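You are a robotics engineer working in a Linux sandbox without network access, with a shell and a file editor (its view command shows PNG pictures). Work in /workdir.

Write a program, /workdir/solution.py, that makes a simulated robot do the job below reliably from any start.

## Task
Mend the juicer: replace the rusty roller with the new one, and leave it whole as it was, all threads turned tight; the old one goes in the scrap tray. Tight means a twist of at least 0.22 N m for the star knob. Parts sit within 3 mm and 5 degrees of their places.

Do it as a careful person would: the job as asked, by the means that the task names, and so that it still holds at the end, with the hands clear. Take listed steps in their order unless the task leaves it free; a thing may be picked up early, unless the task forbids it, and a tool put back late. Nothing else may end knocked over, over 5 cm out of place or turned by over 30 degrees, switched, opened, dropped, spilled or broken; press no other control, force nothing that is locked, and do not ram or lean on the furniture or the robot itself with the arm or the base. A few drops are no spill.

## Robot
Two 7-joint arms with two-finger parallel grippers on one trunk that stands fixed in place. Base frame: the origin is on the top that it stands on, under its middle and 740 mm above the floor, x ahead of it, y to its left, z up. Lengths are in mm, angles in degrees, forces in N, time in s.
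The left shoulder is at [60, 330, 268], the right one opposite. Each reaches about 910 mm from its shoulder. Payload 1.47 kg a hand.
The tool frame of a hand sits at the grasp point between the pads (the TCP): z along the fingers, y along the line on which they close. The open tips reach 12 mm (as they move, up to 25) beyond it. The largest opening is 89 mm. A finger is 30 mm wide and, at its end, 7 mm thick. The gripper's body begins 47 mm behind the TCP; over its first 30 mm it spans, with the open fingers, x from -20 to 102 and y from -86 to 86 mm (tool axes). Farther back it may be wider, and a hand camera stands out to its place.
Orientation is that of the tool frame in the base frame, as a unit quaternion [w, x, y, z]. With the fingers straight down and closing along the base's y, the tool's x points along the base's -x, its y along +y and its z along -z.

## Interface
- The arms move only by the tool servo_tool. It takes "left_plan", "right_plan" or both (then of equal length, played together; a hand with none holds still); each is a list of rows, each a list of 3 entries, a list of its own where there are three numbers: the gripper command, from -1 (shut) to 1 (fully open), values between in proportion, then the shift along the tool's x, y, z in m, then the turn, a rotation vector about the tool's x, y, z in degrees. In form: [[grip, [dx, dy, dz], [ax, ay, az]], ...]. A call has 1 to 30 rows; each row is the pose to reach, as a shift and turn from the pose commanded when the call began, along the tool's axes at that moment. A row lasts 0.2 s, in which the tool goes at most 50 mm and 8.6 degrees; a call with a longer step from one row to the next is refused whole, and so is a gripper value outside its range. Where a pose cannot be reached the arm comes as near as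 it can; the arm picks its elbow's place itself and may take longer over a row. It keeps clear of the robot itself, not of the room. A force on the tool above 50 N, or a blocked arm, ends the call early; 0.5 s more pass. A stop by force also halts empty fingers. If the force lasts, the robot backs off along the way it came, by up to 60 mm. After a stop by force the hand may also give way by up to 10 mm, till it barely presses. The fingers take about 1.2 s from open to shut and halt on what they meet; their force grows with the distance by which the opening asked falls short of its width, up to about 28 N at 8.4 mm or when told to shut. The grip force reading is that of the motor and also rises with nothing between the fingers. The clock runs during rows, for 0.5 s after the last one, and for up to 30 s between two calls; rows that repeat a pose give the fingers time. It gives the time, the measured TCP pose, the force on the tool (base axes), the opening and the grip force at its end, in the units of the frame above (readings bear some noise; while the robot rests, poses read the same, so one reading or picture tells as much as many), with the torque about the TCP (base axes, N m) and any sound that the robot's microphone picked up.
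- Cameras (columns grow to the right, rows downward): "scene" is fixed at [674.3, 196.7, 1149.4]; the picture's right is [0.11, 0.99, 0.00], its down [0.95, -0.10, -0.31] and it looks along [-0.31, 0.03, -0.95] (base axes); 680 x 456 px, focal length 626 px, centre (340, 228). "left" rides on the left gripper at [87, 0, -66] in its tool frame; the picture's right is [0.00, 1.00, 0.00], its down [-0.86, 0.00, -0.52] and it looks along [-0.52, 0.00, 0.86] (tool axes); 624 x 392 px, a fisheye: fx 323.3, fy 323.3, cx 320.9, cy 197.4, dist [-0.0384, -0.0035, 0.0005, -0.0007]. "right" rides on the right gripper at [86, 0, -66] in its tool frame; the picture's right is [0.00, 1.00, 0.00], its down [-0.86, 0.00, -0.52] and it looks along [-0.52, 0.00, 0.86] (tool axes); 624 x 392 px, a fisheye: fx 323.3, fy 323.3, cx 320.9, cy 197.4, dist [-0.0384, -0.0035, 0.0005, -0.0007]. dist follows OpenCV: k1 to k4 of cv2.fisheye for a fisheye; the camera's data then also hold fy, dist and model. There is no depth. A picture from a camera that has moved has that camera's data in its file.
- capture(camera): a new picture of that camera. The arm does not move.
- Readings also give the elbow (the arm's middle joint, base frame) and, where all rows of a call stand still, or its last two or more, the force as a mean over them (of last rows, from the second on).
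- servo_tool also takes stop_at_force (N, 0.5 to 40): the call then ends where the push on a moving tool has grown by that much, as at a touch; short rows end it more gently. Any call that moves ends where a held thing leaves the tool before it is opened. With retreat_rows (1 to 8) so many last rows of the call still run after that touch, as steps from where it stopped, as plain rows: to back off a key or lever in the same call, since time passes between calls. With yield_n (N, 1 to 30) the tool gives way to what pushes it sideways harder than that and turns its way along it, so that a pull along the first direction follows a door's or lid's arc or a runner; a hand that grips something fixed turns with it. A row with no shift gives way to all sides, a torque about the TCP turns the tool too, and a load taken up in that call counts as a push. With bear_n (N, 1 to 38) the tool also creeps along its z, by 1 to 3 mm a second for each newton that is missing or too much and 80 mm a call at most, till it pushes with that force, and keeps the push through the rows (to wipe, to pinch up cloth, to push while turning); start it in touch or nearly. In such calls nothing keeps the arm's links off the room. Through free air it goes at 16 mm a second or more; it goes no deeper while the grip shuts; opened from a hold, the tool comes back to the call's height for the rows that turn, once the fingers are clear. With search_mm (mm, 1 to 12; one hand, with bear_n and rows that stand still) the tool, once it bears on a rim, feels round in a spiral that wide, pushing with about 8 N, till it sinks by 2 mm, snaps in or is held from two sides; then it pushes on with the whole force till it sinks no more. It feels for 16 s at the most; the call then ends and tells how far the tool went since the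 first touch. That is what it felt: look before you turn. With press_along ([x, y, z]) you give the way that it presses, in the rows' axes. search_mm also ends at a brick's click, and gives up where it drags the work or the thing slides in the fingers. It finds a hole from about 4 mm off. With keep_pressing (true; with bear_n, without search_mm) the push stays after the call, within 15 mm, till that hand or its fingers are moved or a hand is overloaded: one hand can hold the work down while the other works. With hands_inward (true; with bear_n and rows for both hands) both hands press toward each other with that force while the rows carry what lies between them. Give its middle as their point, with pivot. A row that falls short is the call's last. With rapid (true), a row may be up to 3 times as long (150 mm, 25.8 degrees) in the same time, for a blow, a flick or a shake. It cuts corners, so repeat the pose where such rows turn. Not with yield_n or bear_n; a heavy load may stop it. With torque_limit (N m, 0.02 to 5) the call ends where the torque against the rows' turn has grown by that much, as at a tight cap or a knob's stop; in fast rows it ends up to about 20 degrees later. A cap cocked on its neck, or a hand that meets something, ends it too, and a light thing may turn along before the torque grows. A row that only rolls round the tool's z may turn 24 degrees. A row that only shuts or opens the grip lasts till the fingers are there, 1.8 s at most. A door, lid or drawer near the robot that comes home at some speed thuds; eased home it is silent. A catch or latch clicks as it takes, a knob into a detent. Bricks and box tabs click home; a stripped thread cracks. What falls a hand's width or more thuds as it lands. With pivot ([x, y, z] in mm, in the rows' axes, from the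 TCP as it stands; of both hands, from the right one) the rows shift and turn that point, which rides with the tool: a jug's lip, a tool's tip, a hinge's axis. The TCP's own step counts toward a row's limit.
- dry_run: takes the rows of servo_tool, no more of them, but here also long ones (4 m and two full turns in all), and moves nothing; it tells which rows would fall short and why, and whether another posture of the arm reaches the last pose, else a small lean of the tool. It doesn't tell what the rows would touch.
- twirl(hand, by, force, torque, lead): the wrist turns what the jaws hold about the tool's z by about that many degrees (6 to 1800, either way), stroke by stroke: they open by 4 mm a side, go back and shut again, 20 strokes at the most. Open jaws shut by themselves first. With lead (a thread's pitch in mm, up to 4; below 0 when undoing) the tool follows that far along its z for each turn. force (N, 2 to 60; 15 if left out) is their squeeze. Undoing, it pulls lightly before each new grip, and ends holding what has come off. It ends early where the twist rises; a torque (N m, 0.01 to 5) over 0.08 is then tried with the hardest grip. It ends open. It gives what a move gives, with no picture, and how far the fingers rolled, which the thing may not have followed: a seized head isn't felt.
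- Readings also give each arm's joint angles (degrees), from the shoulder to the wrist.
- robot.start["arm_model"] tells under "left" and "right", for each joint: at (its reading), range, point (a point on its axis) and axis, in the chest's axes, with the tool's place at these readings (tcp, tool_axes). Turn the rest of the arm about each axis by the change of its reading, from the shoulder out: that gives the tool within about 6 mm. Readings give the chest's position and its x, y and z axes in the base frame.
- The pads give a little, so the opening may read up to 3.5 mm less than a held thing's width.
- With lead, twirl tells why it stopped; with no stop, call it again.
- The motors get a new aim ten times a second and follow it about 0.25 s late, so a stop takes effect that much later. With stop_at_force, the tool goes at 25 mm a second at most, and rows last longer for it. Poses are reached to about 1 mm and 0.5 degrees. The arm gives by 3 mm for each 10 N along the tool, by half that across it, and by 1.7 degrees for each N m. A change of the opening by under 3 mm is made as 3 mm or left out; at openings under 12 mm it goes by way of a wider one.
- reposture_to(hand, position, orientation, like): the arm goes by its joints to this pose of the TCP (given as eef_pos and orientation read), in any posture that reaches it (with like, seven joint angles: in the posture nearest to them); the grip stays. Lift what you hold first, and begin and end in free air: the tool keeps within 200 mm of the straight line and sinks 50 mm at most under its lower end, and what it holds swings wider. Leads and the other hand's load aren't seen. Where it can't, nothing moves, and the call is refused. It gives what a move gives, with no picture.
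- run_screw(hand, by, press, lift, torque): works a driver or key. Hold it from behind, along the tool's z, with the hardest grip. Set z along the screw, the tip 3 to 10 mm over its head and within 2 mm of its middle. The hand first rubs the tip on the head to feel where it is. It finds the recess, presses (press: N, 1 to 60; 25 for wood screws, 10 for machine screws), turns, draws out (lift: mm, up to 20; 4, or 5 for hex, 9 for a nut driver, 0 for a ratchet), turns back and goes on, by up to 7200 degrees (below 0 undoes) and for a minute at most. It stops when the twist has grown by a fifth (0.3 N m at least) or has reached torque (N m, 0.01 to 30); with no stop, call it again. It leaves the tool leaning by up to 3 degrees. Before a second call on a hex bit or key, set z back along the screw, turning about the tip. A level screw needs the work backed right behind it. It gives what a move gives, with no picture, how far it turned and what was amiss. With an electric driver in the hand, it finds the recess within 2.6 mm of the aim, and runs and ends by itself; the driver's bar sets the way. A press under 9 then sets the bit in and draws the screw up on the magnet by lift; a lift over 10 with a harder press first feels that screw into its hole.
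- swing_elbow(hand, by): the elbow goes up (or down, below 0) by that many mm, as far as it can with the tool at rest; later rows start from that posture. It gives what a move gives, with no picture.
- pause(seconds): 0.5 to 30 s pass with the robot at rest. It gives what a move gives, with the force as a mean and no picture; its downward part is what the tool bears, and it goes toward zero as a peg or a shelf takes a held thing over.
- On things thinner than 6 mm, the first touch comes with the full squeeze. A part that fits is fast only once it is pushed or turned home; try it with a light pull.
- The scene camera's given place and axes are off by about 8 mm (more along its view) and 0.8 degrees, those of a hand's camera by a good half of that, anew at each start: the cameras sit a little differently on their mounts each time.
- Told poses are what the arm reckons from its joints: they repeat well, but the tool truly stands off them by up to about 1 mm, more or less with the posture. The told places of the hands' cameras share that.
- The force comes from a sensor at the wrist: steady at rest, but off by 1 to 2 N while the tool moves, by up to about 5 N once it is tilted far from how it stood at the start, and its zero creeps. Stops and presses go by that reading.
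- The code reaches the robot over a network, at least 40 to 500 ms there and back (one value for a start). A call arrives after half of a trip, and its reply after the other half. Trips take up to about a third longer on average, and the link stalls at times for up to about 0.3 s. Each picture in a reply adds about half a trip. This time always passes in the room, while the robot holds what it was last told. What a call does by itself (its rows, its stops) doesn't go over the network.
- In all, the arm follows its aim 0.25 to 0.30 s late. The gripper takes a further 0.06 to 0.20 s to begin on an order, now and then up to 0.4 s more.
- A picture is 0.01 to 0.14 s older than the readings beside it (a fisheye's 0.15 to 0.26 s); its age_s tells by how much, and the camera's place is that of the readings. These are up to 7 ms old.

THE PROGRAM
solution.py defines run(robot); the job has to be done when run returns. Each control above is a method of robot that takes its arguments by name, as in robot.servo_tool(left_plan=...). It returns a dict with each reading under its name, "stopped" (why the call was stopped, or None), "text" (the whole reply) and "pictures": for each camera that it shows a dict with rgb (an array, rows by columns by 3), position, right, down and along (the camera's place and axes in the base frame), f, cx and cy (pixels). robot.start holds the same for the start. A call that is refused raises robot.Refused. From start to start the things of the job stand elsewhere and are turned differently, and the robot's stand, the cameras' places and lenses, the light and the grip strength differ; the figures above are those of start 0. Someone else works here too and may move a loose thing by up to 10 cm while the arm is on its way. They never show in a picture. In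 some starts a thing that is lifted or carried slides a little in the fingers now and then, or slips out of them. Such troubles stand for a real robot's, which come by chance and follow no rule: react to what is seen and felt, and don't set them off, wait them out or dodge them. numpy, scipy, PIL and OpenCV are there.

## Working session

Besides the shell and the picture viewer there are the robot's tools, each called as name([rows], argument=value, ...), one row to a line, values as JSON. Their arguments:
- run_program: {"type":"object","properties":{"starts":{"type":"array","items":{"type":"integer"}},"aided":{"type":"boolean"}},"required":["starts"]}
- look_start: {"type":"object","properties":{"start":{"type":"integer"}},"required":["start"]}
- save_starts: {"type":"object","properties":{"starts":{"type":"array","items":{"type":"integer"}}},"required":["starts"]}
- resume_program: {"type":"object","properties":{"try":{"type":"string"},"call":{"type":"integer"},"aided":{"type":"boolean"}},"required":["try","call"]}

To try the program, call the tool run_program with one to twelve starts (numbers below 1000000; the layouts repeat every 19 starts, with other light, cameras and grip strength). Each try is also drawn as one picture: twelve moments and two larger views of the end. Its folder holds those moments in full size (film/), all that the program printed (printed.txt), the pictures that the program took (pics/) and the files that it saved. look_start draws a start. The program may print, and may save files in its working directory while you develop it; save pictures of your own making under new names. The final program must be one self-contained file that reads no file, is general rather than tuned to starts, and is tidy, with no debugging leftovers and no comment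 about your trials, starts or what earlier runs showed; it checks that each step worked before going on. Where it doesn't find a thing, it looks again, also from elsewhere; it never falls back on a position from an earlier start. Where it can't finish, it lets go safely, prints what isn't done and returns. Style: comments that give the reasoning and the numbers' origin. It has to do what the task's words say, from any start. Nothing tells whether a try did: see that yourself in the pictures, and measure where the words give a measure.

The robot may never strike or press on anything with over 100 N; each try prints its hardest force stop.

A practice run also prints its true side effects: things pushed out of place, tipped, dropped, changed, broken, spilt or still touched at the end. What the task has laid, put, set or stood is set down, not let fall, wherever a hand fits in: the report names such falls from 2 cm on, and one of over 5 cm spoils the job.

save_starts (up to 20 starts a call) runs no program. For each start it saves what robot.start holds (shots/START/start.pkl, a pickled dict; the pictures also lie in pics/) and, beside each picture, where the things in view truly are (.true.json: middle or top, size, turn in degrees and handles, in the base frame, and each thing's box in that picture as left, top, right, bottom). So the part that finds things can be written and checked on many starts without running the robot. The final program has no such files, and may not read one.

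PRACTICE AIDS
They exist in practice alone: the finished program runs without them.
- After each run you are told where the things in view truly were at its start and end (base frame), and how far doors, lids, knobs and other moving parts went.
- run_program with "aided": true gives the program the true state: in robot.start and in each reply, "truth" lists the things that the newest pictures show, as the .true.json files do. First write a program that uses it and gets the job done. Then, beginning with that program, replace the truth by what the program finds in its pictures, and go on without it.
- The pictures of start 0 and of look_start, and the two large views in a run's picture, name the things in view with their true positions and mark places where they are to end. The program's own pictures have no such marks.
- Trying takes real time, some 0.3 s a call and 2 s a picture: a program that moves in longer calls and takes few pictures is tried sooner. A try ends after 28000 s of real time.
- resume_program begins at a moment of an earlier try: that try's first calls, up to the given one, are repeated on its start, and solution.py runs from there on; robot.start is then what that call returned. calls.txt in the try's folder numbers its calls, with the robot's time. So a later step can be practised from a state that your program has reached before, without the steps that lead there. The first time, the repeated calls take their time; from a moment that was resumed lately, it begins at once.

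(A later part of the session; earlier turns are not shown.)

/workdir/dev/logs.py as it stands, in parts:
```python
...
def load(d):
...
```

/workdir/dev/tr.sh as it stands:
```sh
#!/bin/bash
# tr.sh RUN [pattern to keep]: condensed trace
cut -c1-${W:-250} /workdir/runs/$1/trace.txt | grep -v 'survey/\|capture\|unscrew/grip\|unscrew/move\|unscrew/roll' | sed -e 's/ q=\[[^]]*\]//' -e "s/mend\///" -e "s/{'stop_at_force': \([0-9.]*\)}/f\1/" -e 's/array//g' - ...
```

```bash
cd /workdir && W=230 dev/tr.sh 014_start1 | grep -v 'stroke' | head -230
```

```text
juicer [240.17 254.85 0. ] -134.9144109017536 0.7678136006502303 8 [-0.86 2.87 -4.14] [-0.18 0.5 -0.01] coarse off [ 6.93 -10.37 0. ]
rust [0.33, 0.03, 0.04]
locate leaflet 8 [0.19, 0.81, 0.19, 0.65] (([-71.33, 197.79, 0. ]), ([0., 0., 1.]), -4.6) None
locate scrap tray 8 [0.69, 0.32, 0.31] (([-262.36, 20.29, 0. ]), ([0., 0., 1.]), 0.4) None
locate block 8 [0.81] (([220.7 , 19.99, 0. ]), ([0., 0., 1.]), -0.6) None
locate new roller 8 [0.77, 0.08, 0.0, 0.0, 0.0, 0.0, 0.0, 0.0] (([ 210.62, -155.44, 62.72]), ([0., 0., 1.]), 134.9) None
 #32 t=73.1 unscrew/reach_for/travel/move l n=14 p=[299.4 315.1 215.9] h=-3.7 ti=0.1 F=[ 0.1 -0.1 0.3] T=[0.02 0.01 0. ] op=48.0 gf=0.1
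locate star knob 1 [0.87] (([-83.76, -0.13, 131. ]), ([0., 0., 1.]), -0.2) 0.3
 #34 t=76.3 unscrew/reach_for/feel l n=8 f5.0 p=[299.5 314.4 188.9] h=-3.7 ti=0.1 F=[0.1 0.15 0.16] T=[-0.01 0.02 -0.01] op=48.0 gf=0.1
locate star knob 1 [0.82] (([-83.79, -0.03, 131. ]), ([0., 0., 1.]), 1.0) 0.1
 #36 t=79.5 unscrew/reach_for/feel l n=8 f5.0 p=[299. 314.4 161.5] h=-3.7 ti=0.1 F=[0.25 0.18 0.24] T=[-0.01 0.04 -0.01] op=48.0 gf=0.1
grip star knob [-0.22 -0.04 30. ] [ 0. 0. -1.]
in hand gripped star knob [-0.32 0.08 -0.45] [-0.04 -0.03 0.01] 0.59 foot [-0.33 0.1 -0.45]
 truth in tool [-0.83 0.34 15.8 ] tilt 0 est [-0.54 0.05 15.55] axis [ 0. -0. -1.]
 #68 t=176.7 unscrew/lift/feel l n=7 f18.0 p=[299.6 313.9 196.1] h=131.2 ti=0.0 F=[0.23 0.3 0.14] T=[-0.04 0.06 -0.02] op=34.0 gf=27.8
 #70 t=181.6 unscrew/park/travel/move l n=17 p=[268.7 453.5 159.1] h=30.6 ti=-0.1 F=[-0.1 0.3 0. ] T=[-0.03 -0.02 0. ] op=34.0 gf=28.3
in hand park star knob [-0.07 0.01 -0.89] [0. 0.13 0.01] 0.6 foot [-0. 0. -0.89]
 truth in tool [-0.83 0.11 16.1 ] tilt 0 est [-0.58 0.05 14.66] axis [-0. -0. -1.]
 #72 t=187.2 unscrew/park/feel l n=20 f4.0 p=[268.6 453.2 61.4] h=30.6 ti=-0.1 F=[0.1 0.4 0.2] T=[-0.04 0.02 -0.01] op=34.0 gf=27.7
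 #73 t=190.3 unscrew/park/feel l n=14 f4.0 p=[268.8 453.3 30. ] h=30.6 ti=-0.1 F=[0.4 0.6 0.9] T=[-0.06 0. 0. ] op=34.0 gf=27.8 STOP 11: the 
 #74 t=191.8 unscrew/park/let_go/grip l n=1 p=[268.8 453.3 29.9] h=30.6 ti=-0.1 F=[0.14 0.42 0.43] T=[-0.07 0.01 0. ] op=48.5 gf=0.0
 #75 t=195.4 unscrew/park/lift/feel l n=13 f18.0 p=[268. 453.2 84.6] h=30.6 ti=-0.1 F=[-0.13 0.36 0.32] T=[-0.06 0.01 -0.01] op=48.5 gf=0.1
locate star knob 1 [0.55, 0.56] (([-159.06, -120.49, 0. ]), ([0., 0., 1.]), 141.7) 1.2
 #78 t=200.6 unscrew/reach_for/travel/move l n=15 p=[179.6 195.8 216.2] h=-48.4 ti=0.2 F=[-0.2 0.4 0.3] T=[-0.04 -0.03 -0.01] op=48.5 gf=0.1
locate star knob 1 [0.94] (([ 84.1 , 0.21, 131. ]), ([0., 0., 1.]), -0.2) 0.2
 #80 t=203.8 unscrew/reach_for/feel l n=8 f5.0 p=[180.9 195.5 188.5] h=-48.3 ti=0.2 F=[0.08 0.25 0.46] T=[-0.05 0.01 0. ] op=48.5 gf=0.1
locate star knob 1 [0.86] (([ 84.36, 0.03, 131. ]), ([0., 0., 1.]), -1.0) 0.3
 #82 t=207.2 unscrew/reach_for/feel l n=8 f5.0 p=[180.7 195.5 161.2] h=-48.3 ti=0.2 F=[-0.09 0.27 0.4 ] T=[-0.05 -0.02 -0.01] op=48.5 gf=0.1
grip star knob [-0.38 -0.04 30. ] [ 0.01 0. -1. ]
in hand gripped star knob [-0.04 0.01 -0.78] [ 0. -0.47 0.02] 0.51 foot [-0.29 0.01 -0.78]
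 truth in tool [-0.42 -0.63 15.7 ] tilt 0 est [-0.47 0.01 15.22] axis [ 0.01 0. -1. ]
 #114 t=304.1 unscrew/lift/feel l n=7 f18.0 p=[180.8 195.1 195.9] h=86.9 ti=0.2 F=[ 0.02 0.28 -0.32] T=[-0.04 0. -0.02] op=34.0 gf=28.3
 #116 t=309.8 unscrew/park/travel/move l n=20 p=[298.9 159.3 214.8] h=-64.0 ti=0.7 F=[ 0. 0.3 -0.3] T=[-0.03 -0.01 -0.02] op=34.0 gf=28.5
 #117 t=311.9 unscrew/park/travel/move l n=6 p=[310.5 155.4 159.1] h=-79.7 ti=0.7 F=[0.2 0.1 0.2] T=[ 0. 0.04 -0.02] op=34.0 gf=27.9
in hand park star knob [0.27 0.19 0.1 ] [-0.05 -0.17 -0.01] 0.53 foot [0.18 0.22 0.1 ]
 truth in tool [ 0.13 0.63 15.1 ] tilt 1 est [-0.25 0.21 15.31] axis [ 0.02 0. -1. ]
 #119 t=317.6 unscrew/park/feel l n=20 f4.0 p=[310.5 155.2 60.1] h=-79.7 ti=0.7 F=[0.4 0.4 0.1] T=[-0.06 0.06 -0.02] op=34.0 gf=28.0
 #120 t=320.7 unscrew/park/feel l n=14 f4.0 p=[311.5 155.3 29.6] h=-79.7 ti=0.7 F=[0.2 0.3 1. ] T=[-0.02 0.04 -0.01] op=34.0 gf=28.1 STOP 11: the
 #121 t=322.3 unscrew/park/let_go/grip l n=1 p=[311.5 155.3 29.6] h=-79.7 ti=0.7 F=[0.17 0.26 0.48] T=[-0.04 0.03 -0.02] op=48.5 gf=0.0
 #122 t=325.8 unscrew/park/lift/feel l n=13 f18.0 p=[311.6 155.3 84.3] h=-80.1 ti=1.0 F=[0.21 0.27 0.27] T=[-0.01 0.04 -0.03] op=48.5 gf=0.0
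locate star knob 1 [0.66, 0.68] (([ 20.31, 119.66, 0. ]), ([0., 0., 1.]), -163.6) 1.0
 #125 t=331.9 lift_plate/reach_for/travel/move l n=20 p=[246.3 249.7 226.8] h=43.2 ti=-0.3 F=[0.5 0.2 0.1] T=[-0.01 0.07 -0.01] op=36.5 gf=0.0
 #126 t=333.3 lift_plate/reach_for/travel/move l n=2 p=[245.7 251.1 227. ] h=44.9 ti=-0.3 F=[0.3 0.2 0.4] T=[-0.02 0.04 -0.01] op=36.5 gf=0.0
locate cheek plate 1 [0.84] (([ 0.24, 0. , 123. ]), ([0., 0., 1.]), -0.0) 0.2
 #128 t=336.5 lift_plate/reach_for/feel l n=8 f5.0 p=[245.3 251.1 198.8] h=44.9 ti=-0.3 F=[0.05 0.24 0.32] T=[-0.04 0. -0.01] op=36.5 gf=0.1
locate cheek plate 1 [0.79] (([ 0.37, 0.09, 123. ]), ([0., 0., 1.]), 0.0) 0.2
 #130 t=339.7 lift_plate/reach_for/feel l n=8 f5.0 p=[244.9 250.4 171.9] h=44.9 ti=-0.3 F=[0.27 0.42 0.39] T=[-0.06 0.03 -0.02] op=36.5 gf=0.0
 #131 t=341.5 lift_plate/close_on/grip l n=1 p=[245.2 250.3 172.1] h=44.9 ti=-0.2 F=[ 0.67 -0.02 0.56] T=[0.01 0. 0.02] op=14.0 gf=28.5
grip cheek plate [-0.54 -6.6 49.11] [-0. -0. -1.]
in hand gripped cheek plate [ 0.23 -0.43 -0.37] [ 0.14 -0.08 0.17] 0.87 foot [ 0.19 -0.55 -0.39]
 truth in tool [-0.25 0.11 27.1 ] tilt 0 est [-0.4 -0.63 26.73] axis [-0. 0. -1.]
 #133 t=344.9 lift_plate/lift/feel l n=9 f18.0 p=[244.9 250.2 206.7] h=44.9 ti=-0.3 F=[ 0.07 0.14 -4.08] T=[-0.02 0.02 -0.01] op=14.0 gf=28.6
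 #135 t=351.1 lift_plate/park/travel/move l n=20 p=[373.5 632.7 177.1] h=44.9 ti=-0.3 F=[ 0.2 0.3 -3.8] T=[-0.03 0.04 -0.01] op=14.0 gf=28.4
 #136 t=352.3 lift_plate/park/travel/move l n=1 p=[373.6 632.4 177. ] h=44.9 ti=-0.3 F=[ 0.24 0.27 -3.8 ] T=[-0.02 0.04 -0.01] op=14.0 gf=27.8
in hand park cheek plate [-0.23 0.07 0.32] [-0.17 0.36 0.05] 0.92 foot [0.08 0.22 0.34]
 truth in tool [-0.56 -0.08 27. ] tilt 0 est [-0.47 -0.48 27.05] axis [-0.01 -0. -1. ]
 #138 t=357.8 lift_plate/park/feel l n=20 f4.0 p=[372.9 632.4 79.2] h=44.9 ti=-0.3 F=[ 0.1 0.5 -3.9] T=[-0.07 0.02 -0.01] op=14.0 gf=27.8
 #139 t=360.8 lift_plate/park/feel l n=14 f4.0 p=[372.7 631.9 49.4] h=44.9 ti=-0.3 F=[-0.1 0. -2.3] T=[ 0.07 -0.01 0.01] op=14.0 gf=27.7 STOP stopped in row 10 (left hand
 #140 t=362.3 lift_plate/park/let_go/grip l n=1 p=[372.8 631.9 49.4] h=44.9 ti=-0.3 F=[ 0.22 0.19 -0.22] T=[ 0. 0.02 -0.01] op=35.2 gf=0.0
 #141 t=365.9 lift_plate/park/lift/feel l n=13 f18.0 p=[372.4 632.7 104.7] h=44.9 ti=-0.3 F=[0.2 0.02 0.15] T=[ 0.01 0.04 -0.01] op=35.2 gf=0.0
locate cheek plate 1 [0.84, 0.04, 0.04] (([-359.6 , -179.52, 0. ]), ([0., 0., 1.]), -0.2) 0.5
 #143 t=372.0 scrap/reach_for/travel/move l n=20 p=[290.3 433.1 345.5] h=-64.1 ti=-0.3 F=[0.3 0.2 0.7] T=[-0.02 0.05 -0.01] op=56.5 gf=0.1
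 #144 t=376.8 scrap/reach_for/travel/move l n=19 p=[214. 247.7 195.1] h=-164.8 ti=-0.1 F=[0.2 0.1 0.4] T=[ 0.01 0.03 -0.01] op=56.5 gf=0.0
locate rusty roller 1 [0.99] (([ 23.47, -14.07, 82.05]), ([0., 0., 1.]), 134.9) 0.5
 #146 t=380.5 scrap/reach_for/feel l n=11 f5.0 p=[213.8 248. 155.5] h=-164.8 ti=-0.1 F=[0.34 0.15 0.22] T=[-0.01 0.06 -0.01] op=56.5 gf=0.0
locate rusty roller 1 [0.99] (([ 23.52, -13.92, 82.05]), ([0., 0., 1.]), 134.9) 0.2
 #148 t=384.1 scrap/reach_for/feel l n=10 f5.0 p=[213.8 248.3 115.6] h=-164.8 ti=-0.1 F=[0.43 0.01 0.32] T=[ 0.02 0.06 -0.01] op=56.5 gf=0.0
 #149 t=386.4 scrap/close_on/grip l n=1 p=[214. 248.1 115.7] h=-164.8 ti=-0.1 F=[ 0.65 -0.19 0.5 ] T=[ 0.06 0.09 -0.03] op=43.5 gf=27.7
grip rusty roller [ 0.39 -0.13 33.65] [-0. 0. -1.]
in hand gripped rusty roller [0.04 0.18 0.1 ] [-0.19 -0.26 0. ] 0.97 foot [-0.39 0.5 0.11]
 truth in tool [ 0.11 -0.22 33.7 ] tilt 0 est [ 0.28 0.17 33.76] axis [ 0. 0. -1.]
 #151 t=392.0 scrap/lift/feel l n=20 f18.0 p=[214. 248.2 215.6] h=-164.8 ti=-0.1 F=[ 0.4 0. -4.8] T=[ 0. 0.06 -0.02] op=43.5 gf=27.8
 #152 t=394.7 scrap/lift/feel l n=9 f18.0 p=[214. 248.3 250.6] h=-164.8 ti=-0.1 F=[ 0.08 0.05 -4.66] T=[ 0.01 0.03 -0.02] op=43.5 gf=27.4
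 #153 t=399.9 lay_in_tray/look_down_on/travel/move l n=20 p=[420.3 401. 270.5] h=-16.9 ti=0.0 F=[ 0.2 0.2 -4.9] T=[-0.02 0.03 -0.02] op=43.5 gf=27.3
 #154 t=402.1 lay_in_tray/look_down_on/travel/move l n=6 p=[464.3 432.2 270.5] h=14.1 ti=0.1 F=[ 0.1 0.2 -4.6] T=[-0.02 0.02 -0.02] op=43.5 gf=27.3
locate scrap tray 1 [0.78, 0.78, 0.04, 0.51] (([-259.04, 19.35, 0. ]), ([0., 0., 1.]), 179.8) 3.5
in hand tray rusty roller [-0.08 -0.16 -1.2 ] [ 0.34 -0.45 -0. ] 1.0 foot [-0.82 -0.73 -1.2 ]
 truth in tool [-0.41 0.11 33.5 ] tilt 1 est [-0.06 -0.19 32.56] axis [ 0.01 0.01 -1. ]
 #158 t=407.5 scrap/lay_in_tray/travel/move l n=13 p=[444.2 432.6 148. ] h=44.9 ti=30.2 F=[ 0.7 0.4 -4.6] T=[-0.06 0.18 0. ] op=43.5 gf=27.7
 #159 t=411.8 scrap/lay_in_tray/feel l n=20 f4.0 p=[444.8 432.7 88.7] h=44.9 ti=30.7 F=[ 0.4 0.1 -3.1] T=[-0.03 0.09 -0.02] op=43.5 gf=27.7 STOP stopped in row 17 (left ha
tray touch 0.8787450134499437 179.83499449710422
 #160 t=416.7 scrap/lay_in_tray l n=20 f20 p=[416. 403.9 49.2] h=45.1 ti=31.0 F=[-0.7 -0.2 1. ] T=[0.08 0.02 0.03] op=43.2 gf=26.4
 #161 t=418.5 scrap/lay_in_tray l n=4 f20 p=[415.9 402.9 43. ] h=45.1 ti=31.1 F=[-2.4 -0.3 11.3] T=[-0.04 0.26 -0.13] op=43.2 gf=26.2
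swung None [-2.4 -0.3 11.3]
 #162 t=420.4 scrap/lay_in_tray/let_go/grip l n=1 p=[415.5 402.8 43. ] h=45.0 ti=31.1 F=[ 0.51 0.36 -0.26] T=[-0.01 0.12 0.01] op=58.0 gf=0.0
 #163 t=425.4 scrap/lay_in_tray/lift/feel l n=20 f18.0 p=[415.2 403.7 127.7] h=45.0 ti=30.7 F=[0.65 0.42 0.13] T=[-0.01 0.09 -0.01] op=58.0 gf=0.2
locate rusty roller 1 [0.88] (([-251.81, 19.7 , 26. ]), ([-1., -0., 0.]), 134.9) 7.2
 #166 t=438.2 fit_new_roller/reach_for/travel/move l n=20 p=[156.8 291.4 399.6] h=-55.1 ti=5.4 F=[0.4 0.1 0.2] T=[-0.01 0.07 -0.02] op=72.0 gf=0.1
 #167 t=442.3 fit_new_roller/reach_for/travel/move l n=16 p=[-20.3 212.9 174.1] h=-124.3 ti=-12.0 F=[0.3 0.3 0.1] T=[-0.03 0.04 -0.01] op=72.0 gf=0.2
locate new roller 1 [0.55, 0.54, 0.0, 0.0, 0.12, 0.0, 0.14, 0.0] (([ 210.71, -154.71, 62.82]), ([0., 0., 1.]), 134.9) 0.7
 #169 t=446.1 fit_new_roller/reach_for/feel l n=10 f5.0 p=[-19.7 212.3 134.8] h=-124.2 ti=-11.8 F=[0.71 0.54 0.19] T=[-0.09 0.14 -0.01] op=72.0 gf=0.0
locate new roller 1 [0.35] (([ 210.59, -154.75, 62.75]), ([0., 0., 1.]), 134.9) 0.1
 #171 t=450.4 fit_new_roller/reach_for/feel l n=11 f5.0 p=[-19.6 212.8 94.7] h=-124.2 ti=-11.8 F=[0.37 0.18 0.35] T=[-0.03 0.07 -0.01] op=72.0 gf=0.0
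 #172 t=452.3 fit_new_roller/close_on/grip l n=1 p=[-19.8 212.3 95. ] h=-124.2 ti=-12.1 F=[0.46 0.1 0.61] T=[-0.02 0.06 -0.02] op=43.2 gf=27.3
grip new roller [ 3.65 -0.03 32.2 ] [-0.21 0. -0.98]
in hand gripped new roller [-0.08 0.03 0.04] [ 0.06 0.02 -0.01] 0.24 foot [-0.04 -0.07 0.03]
 truth in tool [ 2.92 0.46 33.12] tilt 0 est [ 3.65 -0.03 32.2 ] axis [-0.21 0. -0.98]
 #174 t=456.0 fit_new_roller/lift/feel l n=10 f18.0 p=[-19.5 212.2 135.3] h=-124.2 ti=-12.1 F=[ 0.5 0.3 -4.75] T=[-0.04 0.09 -0.02] op=43.2 gf=27.8
 #176 t=461.4 fit_new_roller/insert/travel/move l n=20 p=[164. 240.7 294. ] h=-15.8 ti=-12.2 F=[ 0. 0.2 -4.9] T=[-0.04 -0.03 -0.02] op=43.2 gf=27.4
 #177 t=463.9 fit_new_roller/insert/travel/move l n=8 p=[216.9 248.4 248.1] h=15.1 ti=-12.2 F=[ 0.3 0.3 -4.3] T=[-0.04 0. 0. ] op=43.2 gf=28.1
in hand insert new roller [-0.4 -0.15 -1.85] [ 0.12 0.37 -0.02] 0.81 foot [ 0.2 -0.35 -1.96]
 truth in tool [ 2.93 0.33 33.23] tilt 0 est [ 3.46 -0.25 30.33] axis [-0.22 0.01 -0.98]
 #179 t=469.5 fit_new_roller/insert/feel l n=20 f5.0 p=[216.7 248.1 150.1] h=15.1 ti=-12.2 F=[ 0.1 0.2 -4.4] T=[-0.02 -0.03 -0.01] op=43.2 gf=27.3
 #180 t=471.3 fit_new_roller/insert/feel l n=4 f5.0 p=[216.2 247.9 140.6] h=15.1 ti=-12.2 F=[ 0.3 0.11 -4.81] T=[-0.04 0.01 0. ] op=43.2 gf=28.1
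entry miss [-0.72 -0.32 28.19]
in hand entry new roller [-0.3 0.19 0.71] [ 0.05 1.21 -0.02] 0.59 foot [1.61 0.1 0.33]
 truth in tool [ 2.67 -0.23 32.77] tilt 0 est [ 3.8 -0.09 30.95] axis [-0.24 0.01 -0.97]
 #182 t=475.5 fit_new_roller/insert/feel l n=15 f7.0 p=[217. 248. 115.4] h=15.1 ti=-12.1 F=[ 0.7 0.8 -3.1] T=[-0.03 -0.12 -0.01] op=43.2 gf=27.3 STOP stopped in row 13 (le
depth [ 0.08 -0.22 2.99]
 #183 t=477.1 fit_new_roller/let_go/grip l n=1 p=[217.1 248. 115.5] h=15.1 ti=-12.1 F=[ 0.09 0.64 -0.55] T=[-0.07 0. 0.01] op=53.5 gf=0.0
 #184 t=481.6 fit_new_roller/lift/feel l n=18 f18.0 p=[217.1 248.5 195.1] h=15.2 ti=-12.6 F=[0.22 0.32 0.21] T=[-0.07 0.05 -0.01] op=53.5 gf=0.0
locate new roller 1 [0.68] (([ 25.1 , -14.18, 81.6 ]), ([0., 0., 1.]), 134.9) 1.7
 #187 t=486.7 refit_plate/reach_for/travel/move l n=15 p=[370.8 631.7 101.4] h=44.9 ti=-0.2 F=[0.2 0.6 0.4] T=[-0.08 0.02 -0.01] op=35.5 gf=0.1
locate cheek plate 1 [0.87, 0.04, 0.05] (([-359.92, -179.56, 0. ]), ([0., 0., 1.]), -0.1) 0.3
 #189 t=490.0 refit_plate/reach_for/feel l n=8 f5.0 p=[371.6 631.6 75.3] h=44.9 ti=-0.2 F=[0.21 0.54 0.23] T=[-0.08 0.02 -0.01] op=35.5 gf=0.1
locate cheek plate 1 [0.81, 0.02, 0.04] (([-359.75, -179.32, 0. ]), ([0., 0., 1.]), -0.1) 0.3
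 #191 t=493.4 refit_plate/reach_for/feel l n=8 f5.0 p=[371.5 631.6 48.1] h=44.9 ti=-0.2 F=[0.16 0.44 0.35] T=[-0.07 0.01 -0.02] op=35.5 gf=0.1
 #192 t=495.1 refit_plate/close_on/grip l n=1 p=[371.7 631.4 48.2] h=44.9 ti=-0.2 F=[0.34 0.33 0.64] T=[-0.33 0.31 0. ] op=14.0 gf=27.7
grip cheek plate [ 0.37 -6.74 48.18] [-0. 0. -1.]
in hand gripped cheek plate [ 0.19 -0.26 -0.52] [ 0.24 -0.03 0.12] 0.92 foot [ 0.17 -0.46 -0.55]
 truth in tool [ 0.72 -0.29 26.2 ] tilt 0 est [ 0.48 -0.54 25.68] axis [-0. 0.01 -1. ]
 #194 t=498.3 refit_plate/lift/feel l n=8 f18.0 p=[371.5 631.6 78.2] h=44.9 ti=-0.2 F=[ 0.16 0.34 -4.11] T=[-0.05 0.02 -0.03] op=14.0 gf=27.8
 #196 t=503.7 refit_plate/insert/travel/move l n=20 p=[244.5 249.8 215.7] h=44.9 ti=-0.2 F=[ 0.3 0.7 -4.1] T=[-0.1 0.05 -0.02] op=14.0 gf=28.0
 #197 t=504.9 refit_plate/insert/travel/move l n=1 p=[244.7 249.9 215.8] h=44.9 ti=-0.2 F=[ 0.32 0.7 -4.06] T=[-0.11 0.06 -0.02] op=14.0 gf=28.1
in hand insert cheek plate [ 0.12 -0.07 -0.22] [-0.13 -0.07 0. ] 0.89 foot [ 0.06 0.04 -0.2 ]
 truth in tool [ 1.08 -0.64 25.79] tilt 0 est [ 0.56 -0.55 25.46] axis [-0. 0. -1.]
 #199 t=507.7 refit_plate/insert/feel l n=6 f5.0 p=[245. 249.8 196.5] h=44.9 ti=-0.2 F=[ 0.29 0.33 -4.04] T=[-0.04 0.04 -0.01] op=14.0 gf=27.9
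entry miss [ 0.33 0.7 26.07]
in hand entry cheek plate [-0.26 -0.06 0.16] [-0.05 -0.04 0.02] 0.9 foot [-0.29 -0.02 0.17]
 truth in tool [ 0.23 -0.22 26.5 ] tilt 0 est [ 0.28 -0.58 25.62] axis [-0. 0. -1.]
 #201 t=511.9 refit_plate/insert/feel l n=14 f7.0 p=[244.9 249.1 170.6] h=44.9 ti=-0.2 F=[-0.3 0.4 -2. ] T=[-0.06 0.07 -0.03] op=14.0 gf=27.8 STOP stopped in row 13 (left h
depth [ 0.23 -0. 0.17]
 #202 t=513.5 refit_plate/let_go/grip l n=1 p=[244.9 249.1 170.6] h=44.9 ti=-0.2 F=[ 0.03 0.42 -0.2 ] T=[-0.07 0.02 -0.02] op=36.5 gf=0.1
 #203 t=517.0 refit_plate/lift/feel l n=13 f18.0 p=[244.8 249.1 225.4] h=44.9 ti=-0.2 F=[0.34 0.19 0.1 ] T=[-0.04 0.06 -0.02] op=36.5 gf=0.1
locate cheek plate 1 [0.83] (([ 0.22, 0.35, 123. ]), ([0., 0., 1.]), -0.1) 0.3
 #206 t=521.2 screw_on/reach_for/travel/move l n=11 p=[267.5 452.4 85.1] h=30.4 ti=-0.3 F=[0.1 0.3 0.2] T=[-0.04 0.01 -0.01] op=48.5 gf=0.1
locate star knob 1 [0.59, 0.58, 0.0] (([-158.86, -120.63, 0. ]), ([0., 0., 1.]), 142.4) 0.2
 #208 t=524.6 screw_on/reach_for/feel l n=8 f5.0 p=[266.7 452.6 57.8] h=30.5 ti=-0.0 F=[0.31 0.49 0.37] T=[-0.05 0.04 -0.01] op=48.5 gf=0.0
locate star knob 1 [0.54, 0.53] (([-159.22, -120.33, 0. ]), ([0., 0., 1.]), -159.6) 0.5
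 #210 t=528.0 screw_on/reach_for/feel l n=8 f5.0 p=[267.6 452.7 30.3] h=30.5 ti=-0.0 F=[0.32 0.44 0.49] T=[-0.06 0.04 -0.01] op=48.5 gf=0.0
 #211 t=529.7 screw_on/close_on/grip l n=1 p=[267.6 452.7 30.5] h=30.5 ti=-0.0 F=[0.19 0.35 0.9 ] T=[-0.06 0.06 -0.01] op=34.0 gf=27.6
grip star knob [-0.26 0.2 30.5 ] [-0. -0.01 -1. ]
in hand gripped star knob [ 0.52 -0.02 -0.69] [ 0.02 0.17 -0.02] 0.73 foot [ 0.61 -0.03 -0.69]
 truth in tool [ 0.5 0.05 16.5 ] tilt 0 est [ 0.31 0.09 15.81] axis [-0. -0.01 -1. ]
 #213 t=532.9 screw_on/lift/feel l n=8 f18.0 p=[267.3 452.6 60.1] h=30.5 ti=-0.0 F=[ 0.14 0.25 -0.08] T=[-0.05 0.03 -0.01] op=34.0 gf=27.8
 #215 t=536.7 screw_on/insert/travel/move l n=12 p=[299. 314.1 196.4] h=-3.8 ti=-0.3 F=[ 0.3 0.6 -0.3] T=[-0.08 0.04 -0.02] op=34.0 gf=27.7
in hand insert star knob [-0.04 -0.13 0.29] [ 0.05 -0.6 -0.02] 0.92 foot [-0.35 -0.15 0.29]
 truth in tool [ 0.1 0.1 16.4] tilt 1 est [ 0.1 -0.05 16.1 ] axis [ 0.01 -0.01 -1. ]
 #217 t=539.4 screw_on/insert/feel l n=6 f5.0 p=[299.2 314.2 177.4] h=-3.7 ti=0.7 F=[ 0.52 0.41 -0.12] T=[-0.05 0.09 -0.02] op=34.0 gf=27.8
entry miss [ 0.1 -0.04 10.3 ]
in hand entry star knob [ 0.07 0.1 -0.08] [-0.02 0.05 -0.02] 0.87 foot [ 0.1 0.11 -0.08]
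 truth in tool [ 0.62 0.25 16.41] tilt 1 est [ 0.18 0.05 16.02] axis [ 0.01 -0.01 -1. ]
 #219 t=542.4 screw_on/insert/feel l n=8 f7.0 p=[299.1 314.4 168.6] h=-3.7 ti=0.6 F=[ 0.2 -0.2 0.9] T=[ 0.01 0.09 -0.02] op=34.0 gf=28.2 STOP 7: 
depth [0. 0.16 1.5 ]
 #220 t=543.9 screw_on/let_go/grip l n=1 p=[299.1 314.4 168.5] h=-3.7 ti=0.7 F=[0.35 0.26 0.36] T=[-0.05 0.04 -0.01] op=44.5 gf=0.0
 #221 t=546.9 screw_on/roll l n=10 p=[299.2 314.2 168.4] h=131.3 ti=-0.2 F=[0.5 0.44 0.17] T=[-0.09 0.08 -0.02] op=44.5 gf=0.1
 #222 t=548.4 screw_on/move l n=3 p=[299.4 314.4 168.4] h=131.3 ti=-0.1 F=[0.4 0.4 0.2] T=[-0.06 0.04 -0.01] op=44.5 gf=0.1
 #223 t=550.2 screw_on/grip l n=1 p=[299.7 314.4 168.5] h=131.3 ti=-0.1 F=[1.04 1.23 0.22] T=[-0.04 0.01 0.02] op=34.0 gf=28.2
 #224 t=554.4 screw_on/roll l n=16 {'torque_limit': 0.12} p=[299.6 314.1 167.7] h=-138.7 ti=0.0 F=[0.31 0.29 0.63] T=[-0.08 0.02 -0.02] op=34.0 gf=27.9
on -135 135 270.00002151914475 None [0.31 0.29 0.63] [-0.08 0.02 -0.02]
 #225 t=555.9 screw_on/grip l n=1 p=[299.6 314.1 167.6] h=-138.7 ti=0.0 F=[0.12 0.39 0.21] T=[-0.06 0.02 -0.01] op=44.5 gf=0.1
 #226 t=560.1 screw_on/roll l n=16 p=[299.3 313.5 167.2] h=131.1 ti=0.3 F=[0.18 0.18 0.03] T=[-0.02 0.03 -0.01] op=44.5 gf=0.1
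 #227 t=561.7 screw_on/move l n=3 p=[299.6 313.6 168.1] h=131.1 ti=0.3 F=[0.3 0.5 0.2] T=[-0.08 0.05 -0.01] op=44.5 gf=0.0
 #228 t=563.5 screw_on/grip l n=1 p=[300. 314.1 168.2] h=131.5 ti=0.2 F=[1.29 2.15 0.26] T=[-0.08 0.01 0. ] op=34.0 gf=28.5
 #229 t=568.5 screw_on/roll l n=16 {'torque_limit': 0.12} p=[300. 314.2 167.4] h=-138.7 ti=-0.1 F=[2.91 2.03 2.48] T=[-0.01 0.13 0.02] op=34.0 gf=27.3
on 0 270 540.0000106924992 None [2.91 2.03 2.48] [-0.01 0.13 0.02]
 #230 t=570.3 screw_on/grip l n=1 p=[299.4 314. 166.6] h=-138.8 ti=-0.1 F=[1.59 1.28 1.41] T=[-0.09 0.11 -0.01] op=44.5 gf=0.1
 #231 t=574.5 screw_on/roll l n=16 p=[299.3 313.7 166.4] h=131.3 ti=0.2 F=[0.26 0.26 0.06] T=[-0.07 0.03 -0.01] op=44.5 gf=0.1
 #232 t=576.1 screw_on/move l n=3 p=[299.2 313.7 167.4] h=131.3 ti=0.2 F=[0.2 0.4 0.3] T=[-0.07 0.02 -0.01] op=44.5 gf=0.1
 #233 t=577.8 screw_on/grip l n=1 p=[299.7 314.6 167.4] h=131.3 ti=0.0 F=[0.55 1.61 0.42] T=[ 0.04 -0.01 0.01] op=34.0 gf=27.8
 #234 t=582.4 screw_on/roll l n=16 {'torque_limit': 0.12} p=[299.3 314. 166.5] h=-139.0 ti=0.0 F=[-0.06 0.04 3.8 ] T=[-0.04 0.11 0.02] op=34.0 gf=28.5
on 0 270 809.9999728898182 None [-0.06 0.04 3.8 ] [-0.04 0.11 0.02]
 #235 t=583.9 screw_on/grip l n=1 p=[299.5 314.2 165.3] h=-138.5 ti=0.0 F=[0.03 0.25 1.2 ] T=[-0.07 0.02 -0.01] op=43.2 gf=0.2
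 #236 t=588.1 screw_on/roll l n=16 p=[299. 314.3 165.3] h=131.5 ti=0.1 F=[0.37 0.29 0.36] T=[-0.04 0.06 -0.01] op=43.2 gf=0.0
 #237 t=589.7 screw_on/move l n=3 p=[299.1 314.1 166.5] h=131.5 ti=0.1 F=[0.3 0.2 0.2] T=[-0.05 0.04 -0.01] op=43.2 gf=0.0
 #238 t=591.2 screw_on/grip l n=1 p=[299.6 314.5 166.6] h=131.6 ti=0.0 F=[1.4 1.7 0.05] T=[-0.05 0.04 0.01] op=34.0 gf=27.8
 #239 t=595.4 screw_on/roll l n=16 {'torque_limit': 0.12} p=[299.5 314.1 165.5] h=-138.9 ti=0.2 F=[ 0.14 -0.29 3.81] T=[ 0.2 0.1 -0.04] op=34.0 gf=27.7
on 0 270 1079.999994373203 None [ 0.14 -0.29 3.81] [ 0.2 0.1 -0.04]
 #240 t=597.8 screw_on/grip l n=1 p=[299.4 314.1 165.3] h=-139.1 ti=0.1 F=[0.38 0.25 0.08] T=[-0.04 0.04 -0.02] op=43.5 gf=0.1
 #241 t=602.0 screw_on/roll l n=16 p=[299.3 314.5 164.9] h=131.1 ti=-0.4 F=[0.13 0.37 0.22] T=[-0.08 0.02 -0.01] op=43.5 gf=0.2
 #242 t=603.6 screw_on/move l n=3 p=[299.3 314.5 165.7] h=131.1 ti=-0.4 F=[0.2 0.3 0.1] T=[-0.06 0.02 -0.01] op=43.5 gf=0.0
 #243 t=605.2 screw_on/grip l n=1 p=[299.4 314.7 165.8] h=131.2 ti=-0.2 F=[0.73 1.06 0.34] T=[-0.04 0.02 0.02] op=34.0 gf=27.8
 #244 t=609.4 screw_on/roll l n=16 {'torque_limit': 0.12} p=[299.4 314.1 164.8] h=-139.0 ti=0.3 F=[-0.47 -2.55 4.08] T=[-0.21 0.04 0.01] op=34.0 gf=27.8
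on 0 270 1349.999659920829 None [-0.47 -2.55 4.08] [-0.21 0.04 0.01]
 #245 t=611.0 screw_on/grip l n=1 p=[299.6 314.8 164.6] h=-138.6 ti=0.2 F=[-0.04 -0.47 1.08] T=[-0.08 -0.02 -0.01] op=43.2 gf=0.0
 #246 t=615.2 screw_on/roll l n=16 p=[299. 314.6 163.7] h=131.3 ti=-0.1 F=[0.32 0.36 0.29] T=[-0.06 0.03 -0.01] op=43.2 gf=0.1
 #247 t=616.8 screw_on/move l n=3 p=[299.3 314.6 164.7] h=131.3 ti=-0.2 F=[0.2 0.4 0.3] T=[-0.08 0.03 0. ] op=43.2 gf=0.0
 #248 t=618.5 screw_on/grip l n=1 p=[299.4 314.7 164.7] h=131.3 ti=-0.2 F=[0.73 0.81 0.43] T=[-0.07 0.06 0.02] op=34.0 gf=27.8
 #249 t=622.7 screw_on/roll l n=16 {'torque_limit': 0.12} p=[299.5 314. 163.8] h=-139.0 ti=0.0 F=[-0.76 -2.67 4.05] T=[ 0.31 0.23 -0.05] op=34.0 gf=28.2
on 0 270 1619.9997460682773 None [-0.76 -2.67 4.05] [ 0.31 0.23 -0.05]
 #250 t=624.6 screw_on/grip l n=1 p=[299.5 314. 163.6] h=-138.8 ti=0.0 F=[0.46 0.2 0.38] T=[-0.05 0.04 -0.01] op=43.2 gf=0.1
 #251 t=628.9 screw_on/roll l n=16 p=[298.9 314.3 163.1] h=131.3 ti=0.1 F=[0.25 0.46 0.3 ] T=[-0.09 0.04 -0.01] op=43.2 gf=0.1
 #252 t=630.4 screw_on/move l n=3 p=[299. 314.5 164.1] h=131.3 ti=0.1 F=[0.3 0.4 0.3] T=[-0.06 0.04 -0.01] op=43.2 gf=0.0
 #253 t=632.2 screw_on/grip l n=1 p=[299.3 314.8 164.2] h=131.3 ti=0.0 F=[1.29 1.54 0.27] T=[-0.03 0.03 0.01] op=34.0 gf=28.2
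 #254 t=638.5 screw_on/roll l n=27 {'torque_limit': 0.12} p=[299.2 313.7 163.1] h=-138.7 ti=-0.1 F=[0.91 0.22 1.29] T=[-0.44 -0.21 0.04] op=34.0 gf=27.8
on 0 270 1889.9997675963907 None [0.91 0.22 1.29] [-0.44 -0.21 0.04]
 #255 t=640.1 screw_on/grip l n=1 p=[299.1 313.7 163. ] h=-138.8 ti=-0.2 F=[0.39 0.38 0.4 ] T=[-0.08 0.05 -0.01] op=44.5 gf=0.0
 #256 t=644.3 screw_on/roll l n=16 p=[299.3 314.4 162.6] h=131.2 ti=0.1 F=[0.44 0.26 0.21] T=[-0.04 0.08 -0.01] op=44.5 gf=0.0
 #257 t=645.9 screw_on/move l n=3 p=[299.2 314.3 163.7] h=131.2 ti=0.1 F=[0.6 0.3 0. ] T=[-0.05 0.09 -0.01] op=44.5 gf=0.0
 #258 t=647.8 screw_on/grip l n=1 p=[299.4 314.5 163.7] h=131.3 ti=0.1 F=[1.33 1.22 0.08] T=[-0.03 0.06 0.02] op=34.0 gf=28.2
 #259 t=653.8 screw_on/roll l n=27 {'torque_limit': 0.12} p=[299.4 313.9 162.3] h=-138.3 ti=0.0 F=[0.13 0.22 3.72] T=[ 0.12 -0.08 -0.16] op=33.5 gf=28.5 STOP 26: the
on 0 270 2159.575984293451 26: the torque grew by the amount asked; the commanded pose is now the measured one [0.13 0.22 3.72] [ 0.12 -0.08 -0.16]
 #260 t=655.8 screw_on/roll l n=5 p=[299.2 313.8 161.8] h=-142.1 ti=-0.1 F=[1.14 0.36 0.81] T=[ 0.4 0.41 -0.13] op=33.5 gf=27.7
tighten -142.3114711570337 [ 0.4 0.41 -0.13]
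 #261 t=657.8 screw_on/roll l n=5 p=[299.2 313.9 161.9] h=-145.9 ti=-0.3 F=[1.19 0.07 0.12] T=[-0.52 -0.27 0.23] op=33.5 gf=27.5
tighten -146.3114711570337 [-0.52 -0.27 0.23]
 #262 t=659.7 screw_on/roll l n=5 p=[299.2 314. 162.2] h=-149.9 ti=-0.2 F=[0.55 0.05 0.31] T=[-0.57 -0.32 0.15] op=33.5 gf=28.1
tighten -150.3114711570337 [-0.57 -0.32 0.15]
 #263 t=661.7 screw_on/roll l n=5 p=[299.2 314. 162.2] h=-153.8 ti=-0.2 F=[0.11 0.31 0.4 ] T=[0.48 0.37 0.08] op=33.5 gf=27.8
tighten -154.3114711570337 [0.48 0.37 0.08]
 #264 t=664.5 screw_on/roll l n=5 p=[299.2 314.1 162.4] h=-158.0 ti=-0.2 F=[ 0.93 -0.11 0.29] T=[0.43 0.32 0.07] op=34.0 gf=28.1
tighten -158.3114711570337 [0.43 0.32 0.07]
 #265 t=666.6 screw_on/roll l n=5 p=[299.4 314.1 162.7] h=-161.6 ti=-0.2 F=[ 0.92 -0.32 0.41] T=[-0.6 -0.13 0.47] op=34.0 gf=28.0
tighten -162.3114711570337 [-0.6 -0.13 0.47]
 #266 t=669.0 screw_on/grip l n=1 p=[299.4 314.2 162.6] h=-162.2 ti=-0.2 F=[ 0.55 0.26 -0.06] T=[-0.05 0.08 0. ] op=47.5 gf=0.1
 #267 t=672.6 screw_on/lift/feel l n=13 f18.0 p=[299.1 313.9 217.5] h=-162.2 ti=-0.3 F=[0.33 0.71 0.24] T=[-0.13 0.06 0. ] op=47.5 gf=0.1
locate star knob 1 [0.7] (([-84.43, 0.32, 131. ]), ([0., 0., 1.]), 34.3) 0.7
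 #270 t=678.6 screw_on/reach_for/travel/move l n=20 p=[310.9 155.6 130.2] h=-19.6 ti=-0.1 F=[0.4 0.4 0.4] T=[-0.07 0.07 0. ] op=47.5 gf=0.0
 #271 t=680.2 screw_on/reach_for/travel/move l n=3 p=[311.4 156.1 85.1] h=-19.7 ti=0.0 F=[0.4 0.2 0.6] T=[-0.05 0.07 0. ] op=47.5 gf=0.1
locate star knob 1 [0.6, 0.62] (([ 20.67, 119.82, 0. ]), ([0., 0., 1.]), 137.5) 0.4
 #273 t=683.6 screw_on/reach_for/feel l n=8 f5.0 p=[310.3 155.5 57.9] h=-19.7 ti=0.0 F=[0.53 0.35 0.3 ] T=[-0.06 0.1 0. ] op=47.5 gf=0.0
locate star knob 1 [0.68, 0.66] (([ 20.66, 120.01, 0. ]), ([0., 0., 1.]), -163.2) 0.2
 #275 t=686.9 screw_on/reach_for/feel l n=8 f5.0 p=[310.3 155.5 30.6] h=-19.7 ti=0.0 F=[0.27 0.16 0.38] T=[-0.05 0.03 0. ] op=47.5 gf=0.1
 #276 t=689.2 screw_on/close_on/grip l n=1 p=[310.4 155.4 30.8] h=-19.7 ti=0.0 F=[0.21 0.21 0.69] T=[-0.05 0.04 0.01] op=34.0 gf=27.8
grip star knob [ 0.14 -0.13 30.8 ] [ 0. 0. -1.]
in hand gripped star knob [ 0.51 0.29 -0.89] [-0.1 -0.1 -0. ] 0.76 foot [ 0.46 0.34 -0.89]
 truth in tool [ 0.7 0.17 16.8 ] tilt 0 est [ 0.62 0.18 15.91] axis [ 0. -0. -1.]
 #278 t=692.5 screw_on/lift/feel l n=8 f18.0 p=[310.4 155.6 60.2] h=-19.7 ti=0.0 F=[ 0.3 0.36 -0.16] T=[-0.06 0.06 -0.01] op=34.0 gf=27.7
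 #280 t=696.7 screw_on/insert/travel/move l n=14 p=[179.9 196.1 197.3] h=-48.0 ti=0.3 F=[ 0.4 0.3 -0.1] T=[-0.06 0.06 0. ] op=34.0 gf=27.9
in hand insert star knob [ 0.01 -0. 0.15] [-0.01 0.1 -0.02] 1.0 foot [0.06 0. 0.15]
```

```bash
cd /workdir && ls runs/014_start1; cat runs/014_start1/printed.txt | tail -30; for s in 1 2 4; do echo == $s; grep -E '^(on|tighten)|SOUND' runs/014_start$s/trace.txt | cut -c1-200 | sed 's/the torque grew.*one//' | grep -v ' None \[.*xx' ; done | awk '/^on/{last=$0; next} {if(last!=""){print last; last=""}; print}'
```

```text
calls.txt
film
film.png
log.pkl
pics
printed.txt
solution.py
trace.txt
== 1
on 0 270 2159.575984293451 stopped in row 26 (left hand):  [0.13 0.22 3.72] [ 0.12 -0.08 -0.16]
tighten -142.3114711570337 [ 0.4   0.41 -0.13]
tighten -146.3114711570337 [-0.52 -0.27  0.23]
tighten -150.3114711570337 [-0.57 -0.32  0.15]
tighten -154.3114711570337 [0.48 0.37 0.08]
tighten -158.3114711570337 [0.43 0.32 0.07]
tighten -162.3114711570337 [-0.6  -0.13  0.47]
on 0 270 2177.3562064619987 stopped in row 5 (left hand):  [0.4 0.7 0.6] [-0.26 -0.44 -0.17]
tighten 65.63644886467756 [-0.32  0.1  -0.05]
tighten 61.63643469489048 [0.17 0.21 0.24]
tighten 57.63642586362893 [-0.45 -0.29  0.01]
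tighten 53.63642254277294 [-0.45 -0.32  0.05]
tighten 49.63642479694779 [-0.48 -0.1   0.14]
tighten 45.636432582267055 [-0.38 -0.01  0.28]
tighten 41.63644574718766 [-0.27  0.05  0.37]
== 2
on 0 270 2160.0820977753237 stopped in row 26 (left hand):  [-1.16  0.63  2.69] [-0.04  0.31  0.22]
tighten -142.1634953534009 [-0.44 -0.27  0.11]
tighten -146.1634586366181 [0.38 0.34 0.24]
tighten -150.16342447716667 [ 0.11 -0.24  0.  ]
tighten -154.16339353991623 [0.37 0.1  0.1 ]
tighten -158.16336642702277 [0.52 0.21 0.19]
tighten -162.1633436662089 [0.44 0.2  0.44]
on 0 270 2155.80332008982 stopped in row 25 (left hand):  [-0.1 -1.8 -0.6] [ 0.42 -0.14 -0.08]
tighten -169.86351023336786 [-0.29  0.16  0.22]
tighten -173.86348505728805 [ 0.57 -0.02 -0.13]
tighten -177.86346445208008 [-0.62 -0.01  0.1 ]
tighten 178.13655118119365 [0.5  0.13 0.22]
tighten 174.13656153824118 [-0.01 -0.16 -0.05]
tighten 170.13656641746437 [-0.56  0.05  0.41]
== 4
on 0 270 2159.294836531301 stopped in row 26 (right hand):  [ 0.38 -4.14  1.03] [-0.2  -0.38 -0.13]
tighten -120.14704243502776 [ 0.12  0.45 -0.21]
tighten -124.14704736930445 [ 0.25  0.44 -0.15]
tighten -128.14705312988747 [ 0.27  0.4  -0.17]
tighten -132.14705960465358 [0.3  0.15 0.47]
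on 0 270 2159.6775245228478 stopped in row 26 (right hand):  [-3.59 -0.87  2.64] [ 0.12 -0.19  0.07]
tighten -148.4714771178297 [ 0.23  0.28 -0.17]
tighten -152.47151189231593 [-0.33 -0.35  0.19]
tighten -156.47154357885753 [ 0.05 -0.18  0.39]
```

```bash
cd /workdir && cat > tmp/t1.py <<'E'
import sys; sys.path[:0]=['dev']
from logs import *
L=load('014_start1')
for n in (259,260,265):
    print(n,L[n][2]['text'][:1500]); print()
for t in L[268][2]['truth']: print(t)
E
python3 tmp/t1.py; grep -n 'unscrew/roll' runs/014_start1/trace.txt | cut -c1-220 | head -8
```

```text
259 t: 653.8
left_eef_pos: [299.4, 313.9, 162.3]
left_orientation: [0.0, -0.356, 0.935, 0.0]
left_ft_force: [3.0, -0.8, 0.3]
left_mean force: [0.13, 0.22, 3.72]
left_wrist_torque: [0.12, -0.08, -0.16]
left_opening: 33.5
left_grasp_force: 28.5
left_joint angles: [59.0, -68.2, -49.0, 161.3, -45.3, 81.0, -93.6]
left_elbow: [-40.0, 573.0, 409.1]
right_eef_pos: [200.9, -188.4, 330.0]
right_orientation: [0.0, 0.991, 0.132, -0.001]
right_ft_force: [0.7, -0.4, 0.1]
right_mean force: [0.69, -0.2, -0.35]
right_wrist_torque: [0.05, 0.11, 0.01]
right_opening: 0.0
right_grasp_force: 17.8
right_joint angles: [12.9, -59.6, 16.5, 141.1, 14.3, 97.2, 8.0]
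right_elbow: [-164.9, -366.1, 460.0]
left joints allow a turn about the tool's z of: [110.0, -350.0]
chest position: [-0.0, 0.1, 268.1]
chest axes: [[1.0, 0.0, 0.0001], [0.0, 1.0, -0.0001], [-0.0001, 0.0001, 1.0]]
stopped in row 26 (left hand): the torque grew by the amount asked; the commanded pose is now the measured one

260 t: 655.8
left_eef_pos: [299.2, 313.8, 161.8]
left_orientation: [0.001, -0.325, 0.946, 0.0]
left_ft_force: [4.0, -1.1, 0.2]
left_mean force: [1.14, 0.36, 0.81]
left_wrist_torque: [0.4, 0.41, -0.13]
left_opening: 33.5
left_grasp_force: 27.7
left_joint angles: [59.6, -68.8, -49.4, 161.3, -45.8, 81.5, -96.8]
left_elbow: [-38.1, 574.9, 405.9]
right_eef_pos: [200.9, -188.4, 330.0]
right_orientation: [0.0, 0.991, 0.132, -0.001]
right_ft_force: [1.1, -0.3, -0.7]
right_mean force: [0.93, -0.2, -0.25]
right_wrist_torque: [0.03, 0.16, 0.01]
right_opening: 0.0
right_grasp_force: 17.8
right_joint angles: [12.9, -59.6, 16.5, 141.1, 14.3, 97.2, 8.0]
right_elbow: [-164.9, -366.1, 460.0]
left joints allow a turn about the tool's z of: [100.0, -350.0]
chest position: [-0.0, 0.1, 268.1]
chest axes: [[1.0, 0.0, -0.0001], [0.0, 1.0, 0.0001], [0.0001, -0.0001, 1.0]]

265 t: 666.6
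left_eef_pos: [299.4, 314.1, 162.7]
left_orientation: [0.002, -0.16, 0.987, 0.001]
left_ft_force: [-0.3, 1.8, 0.1]
left_mean force: [0.92, -0.32, 0.41]
left_wrist_torque: [-0.6, -0.13, 0.47]
left_opening: 34.0
left_grasp_force: 28.0
left_joint angles: [63.0, -72.5, -51.1, 160.8, -48.4, 85.0, -113.5]
left_elbow: [-26.1, 589.1, 388.1]
right_eef_pos: [200.9, -188.4, 330.1]
right_orientation: [0.001, 0.991, 0.132, -0.001]
right_ft_force: [0.9, 0.2, 0.1]
right_mean force: [0.84, -0.08, -0.07]
right_wrist_torque: [-0.01, 0.14, 0.01]
right_opening: 0.0
right_grasp_force: 18.1
right_joint angles: [12.9, -59.6, 16.5, 141.1, 14.3, 97.2, 8.0]
right_elbow: [-164.9, -366.1, 460.0]
left joints allow a turn about the tool's z of: [80.0, -360.0]
chest position: [-0.0, 0.1, 268.1]
chest axes: [[1.0, 0.0, 0.0], [0.0, 1.0, -0.0001], [0.0, 0.0001, 1.0]]

{'name': 'roller', 'centre': [248.0, 281.0, 82.0], 'size': [44.0, 44.0, 124.0], 'yaw': -134.0, 'tilt': 0, 'foot_top_z': [20.0, 144.0]}
{'name': 'roller', 'centre': [213.0, 248.0, 82.0], 'size': [44.0, 44.0, 124.0], 'yaw': 49.0, 'tilt': 0, 'foot_top_z': [20.0, 144.0]}
{'name': 'roller', 'centre': [260.0, 235.0, 82.0], 'size': [44.0, 44.0, 124.0], 'yaw': -133.0, 'tilt': 0, 'foot_top_z': [20.0, 144.0]}
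{'name': 'green cheek plate', 'centre': [245.0, 250.0, 145.0], 'size': [200.0, 99.0, 44.0], 'yaw': -135.0, 'tilt': 0, 'foot_top_z': [123.0, 167.0]}
{'name': 'star knob', 'centre': [300.0, 314.0, 145.0], 'size': [34.0, 34.0, 28.0], 'yaw': 79.0, 'tilt': 0, 'foot_top_z': [131.0, 159.0]}
{'name': 'star knob', 'centre': [311.0, 155.0, 14.0], 'size': [34.0, 34.0, 28.0], 'yaw': 63.0, 'tilt': 0, 'foot_top_z': [0.0, 28.0]}
{'name': 'rusty roller', 'centre': [432.0, 420.0, 26.0], 'size': [44.0, 44.0, 124.0], 'yaw': 135.0, 'tilt': 90, 'foot_top_z': [-5.0, 56.0]}
{'name': 'cane scrap', 'top': [439.0, 425.0, 4.0], 'size': [174.0, 104.0], 'yaw': -135.0}
{'name': 'scrap tray', 'centre': [439.0, 425.0, 18.0], 'size': [180.0, 110.0, 36.0], 'yaw': -135.0, 'tilt': 0, 'foot_top_z': [0.0, 36.0]}
{'name': 'leaflet', 'centre': [492.0, 93.0, 133.0], 'size': [420.0, 193.0, 265.0], 'yaw': -140.0, 'tilt': 0, 'foot_top_z': [0.0, 265.0]}
38:  #37 t=82.6 mend/unscrew/roll l n=10  p=[298.9 314.2 160.9] h=-138.9 ti=-0.1 F=[0.04 0.32 0.22] T=[-0.02  0.01  0.  ] op=48.0 gf=0.0 q=[  52  -62  -45  162  -40   75 -100]
39:  #38 t=87.2 mend/unscrew/roll l n=16  p=[299.3 314.4 161.8] h=131.5 ti=-0.1 F=[ 6.32 -0.85 -7.62] T=[-0.04 -0.18  0.03] op=34.0 gf=28.1 q=[ -6 -46  10 165   8  61 128]
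42:  #40 t=93.1 mend/unscrew/roll l n=16  p=[299.  314.  165.5] h=-138.6 ti=0.0 F=[0.02 0.01 0.26] T=[ 0.02  0.02 -0.01] op=43.5 gf=0.0 q=[ 53 -63 -44 162 -40  76 -99]
44:  #42 t=99.5 mend/unscrew/roll l n=16  p=[299.5 314.5 162.6] h=131.6 ti=0.0 F=[ 6.   -0.54 -7.72] T=[-0.03 -0.21 -0.05] op=34.0 gf=27.7 q=[ -7 -46  11 165   9  61 128]
47:  #44 t=105.8 mend/unscrew/roll l n=16  p=[299.4 314.8 166.9] h=-138.7 ti=-0.0 F=[0.12 0.37 0.43] T=[-0.02  0.02  0.  ] op=43.5 gf=0.1 q=[ 53 -62 -44 161 -40  76 -99]
49:  #46 t=112.0 mend/unscrew/roll l n=16  p=[299.8 314.3 163.8] h=131.5 ti=-0.0 F=[ 8.22 -0.82 -8.72] T=[-0.01 -0.25 -0.03] op=34.0 gf=28.0 q=[ -6 -46  10 165   8  61 128]
52:  #48 t=118.2 mend/unscrew/roll l n=16  p=[298.9 314.3 167.1] h=-138.8 ti=0.1 F=[-0.07  0.43  0.2 ] T=[-0.05  0.    0.  ] op=43.5 gf=0.1 q=[ 53 -63 -44 162 -40  77 -99]
54:  #50 t=124.6 mend/unscrew/roll l n=16  p=[299.5 314.6 164.7] h=131.6 ti=0.0 F=[ 4.09  0.13 -5.14] T=[ 0.   -0.07 -0.04] op=34.0 gf=28.4 q=[ -6 -46  10 165   8  61 128]
```

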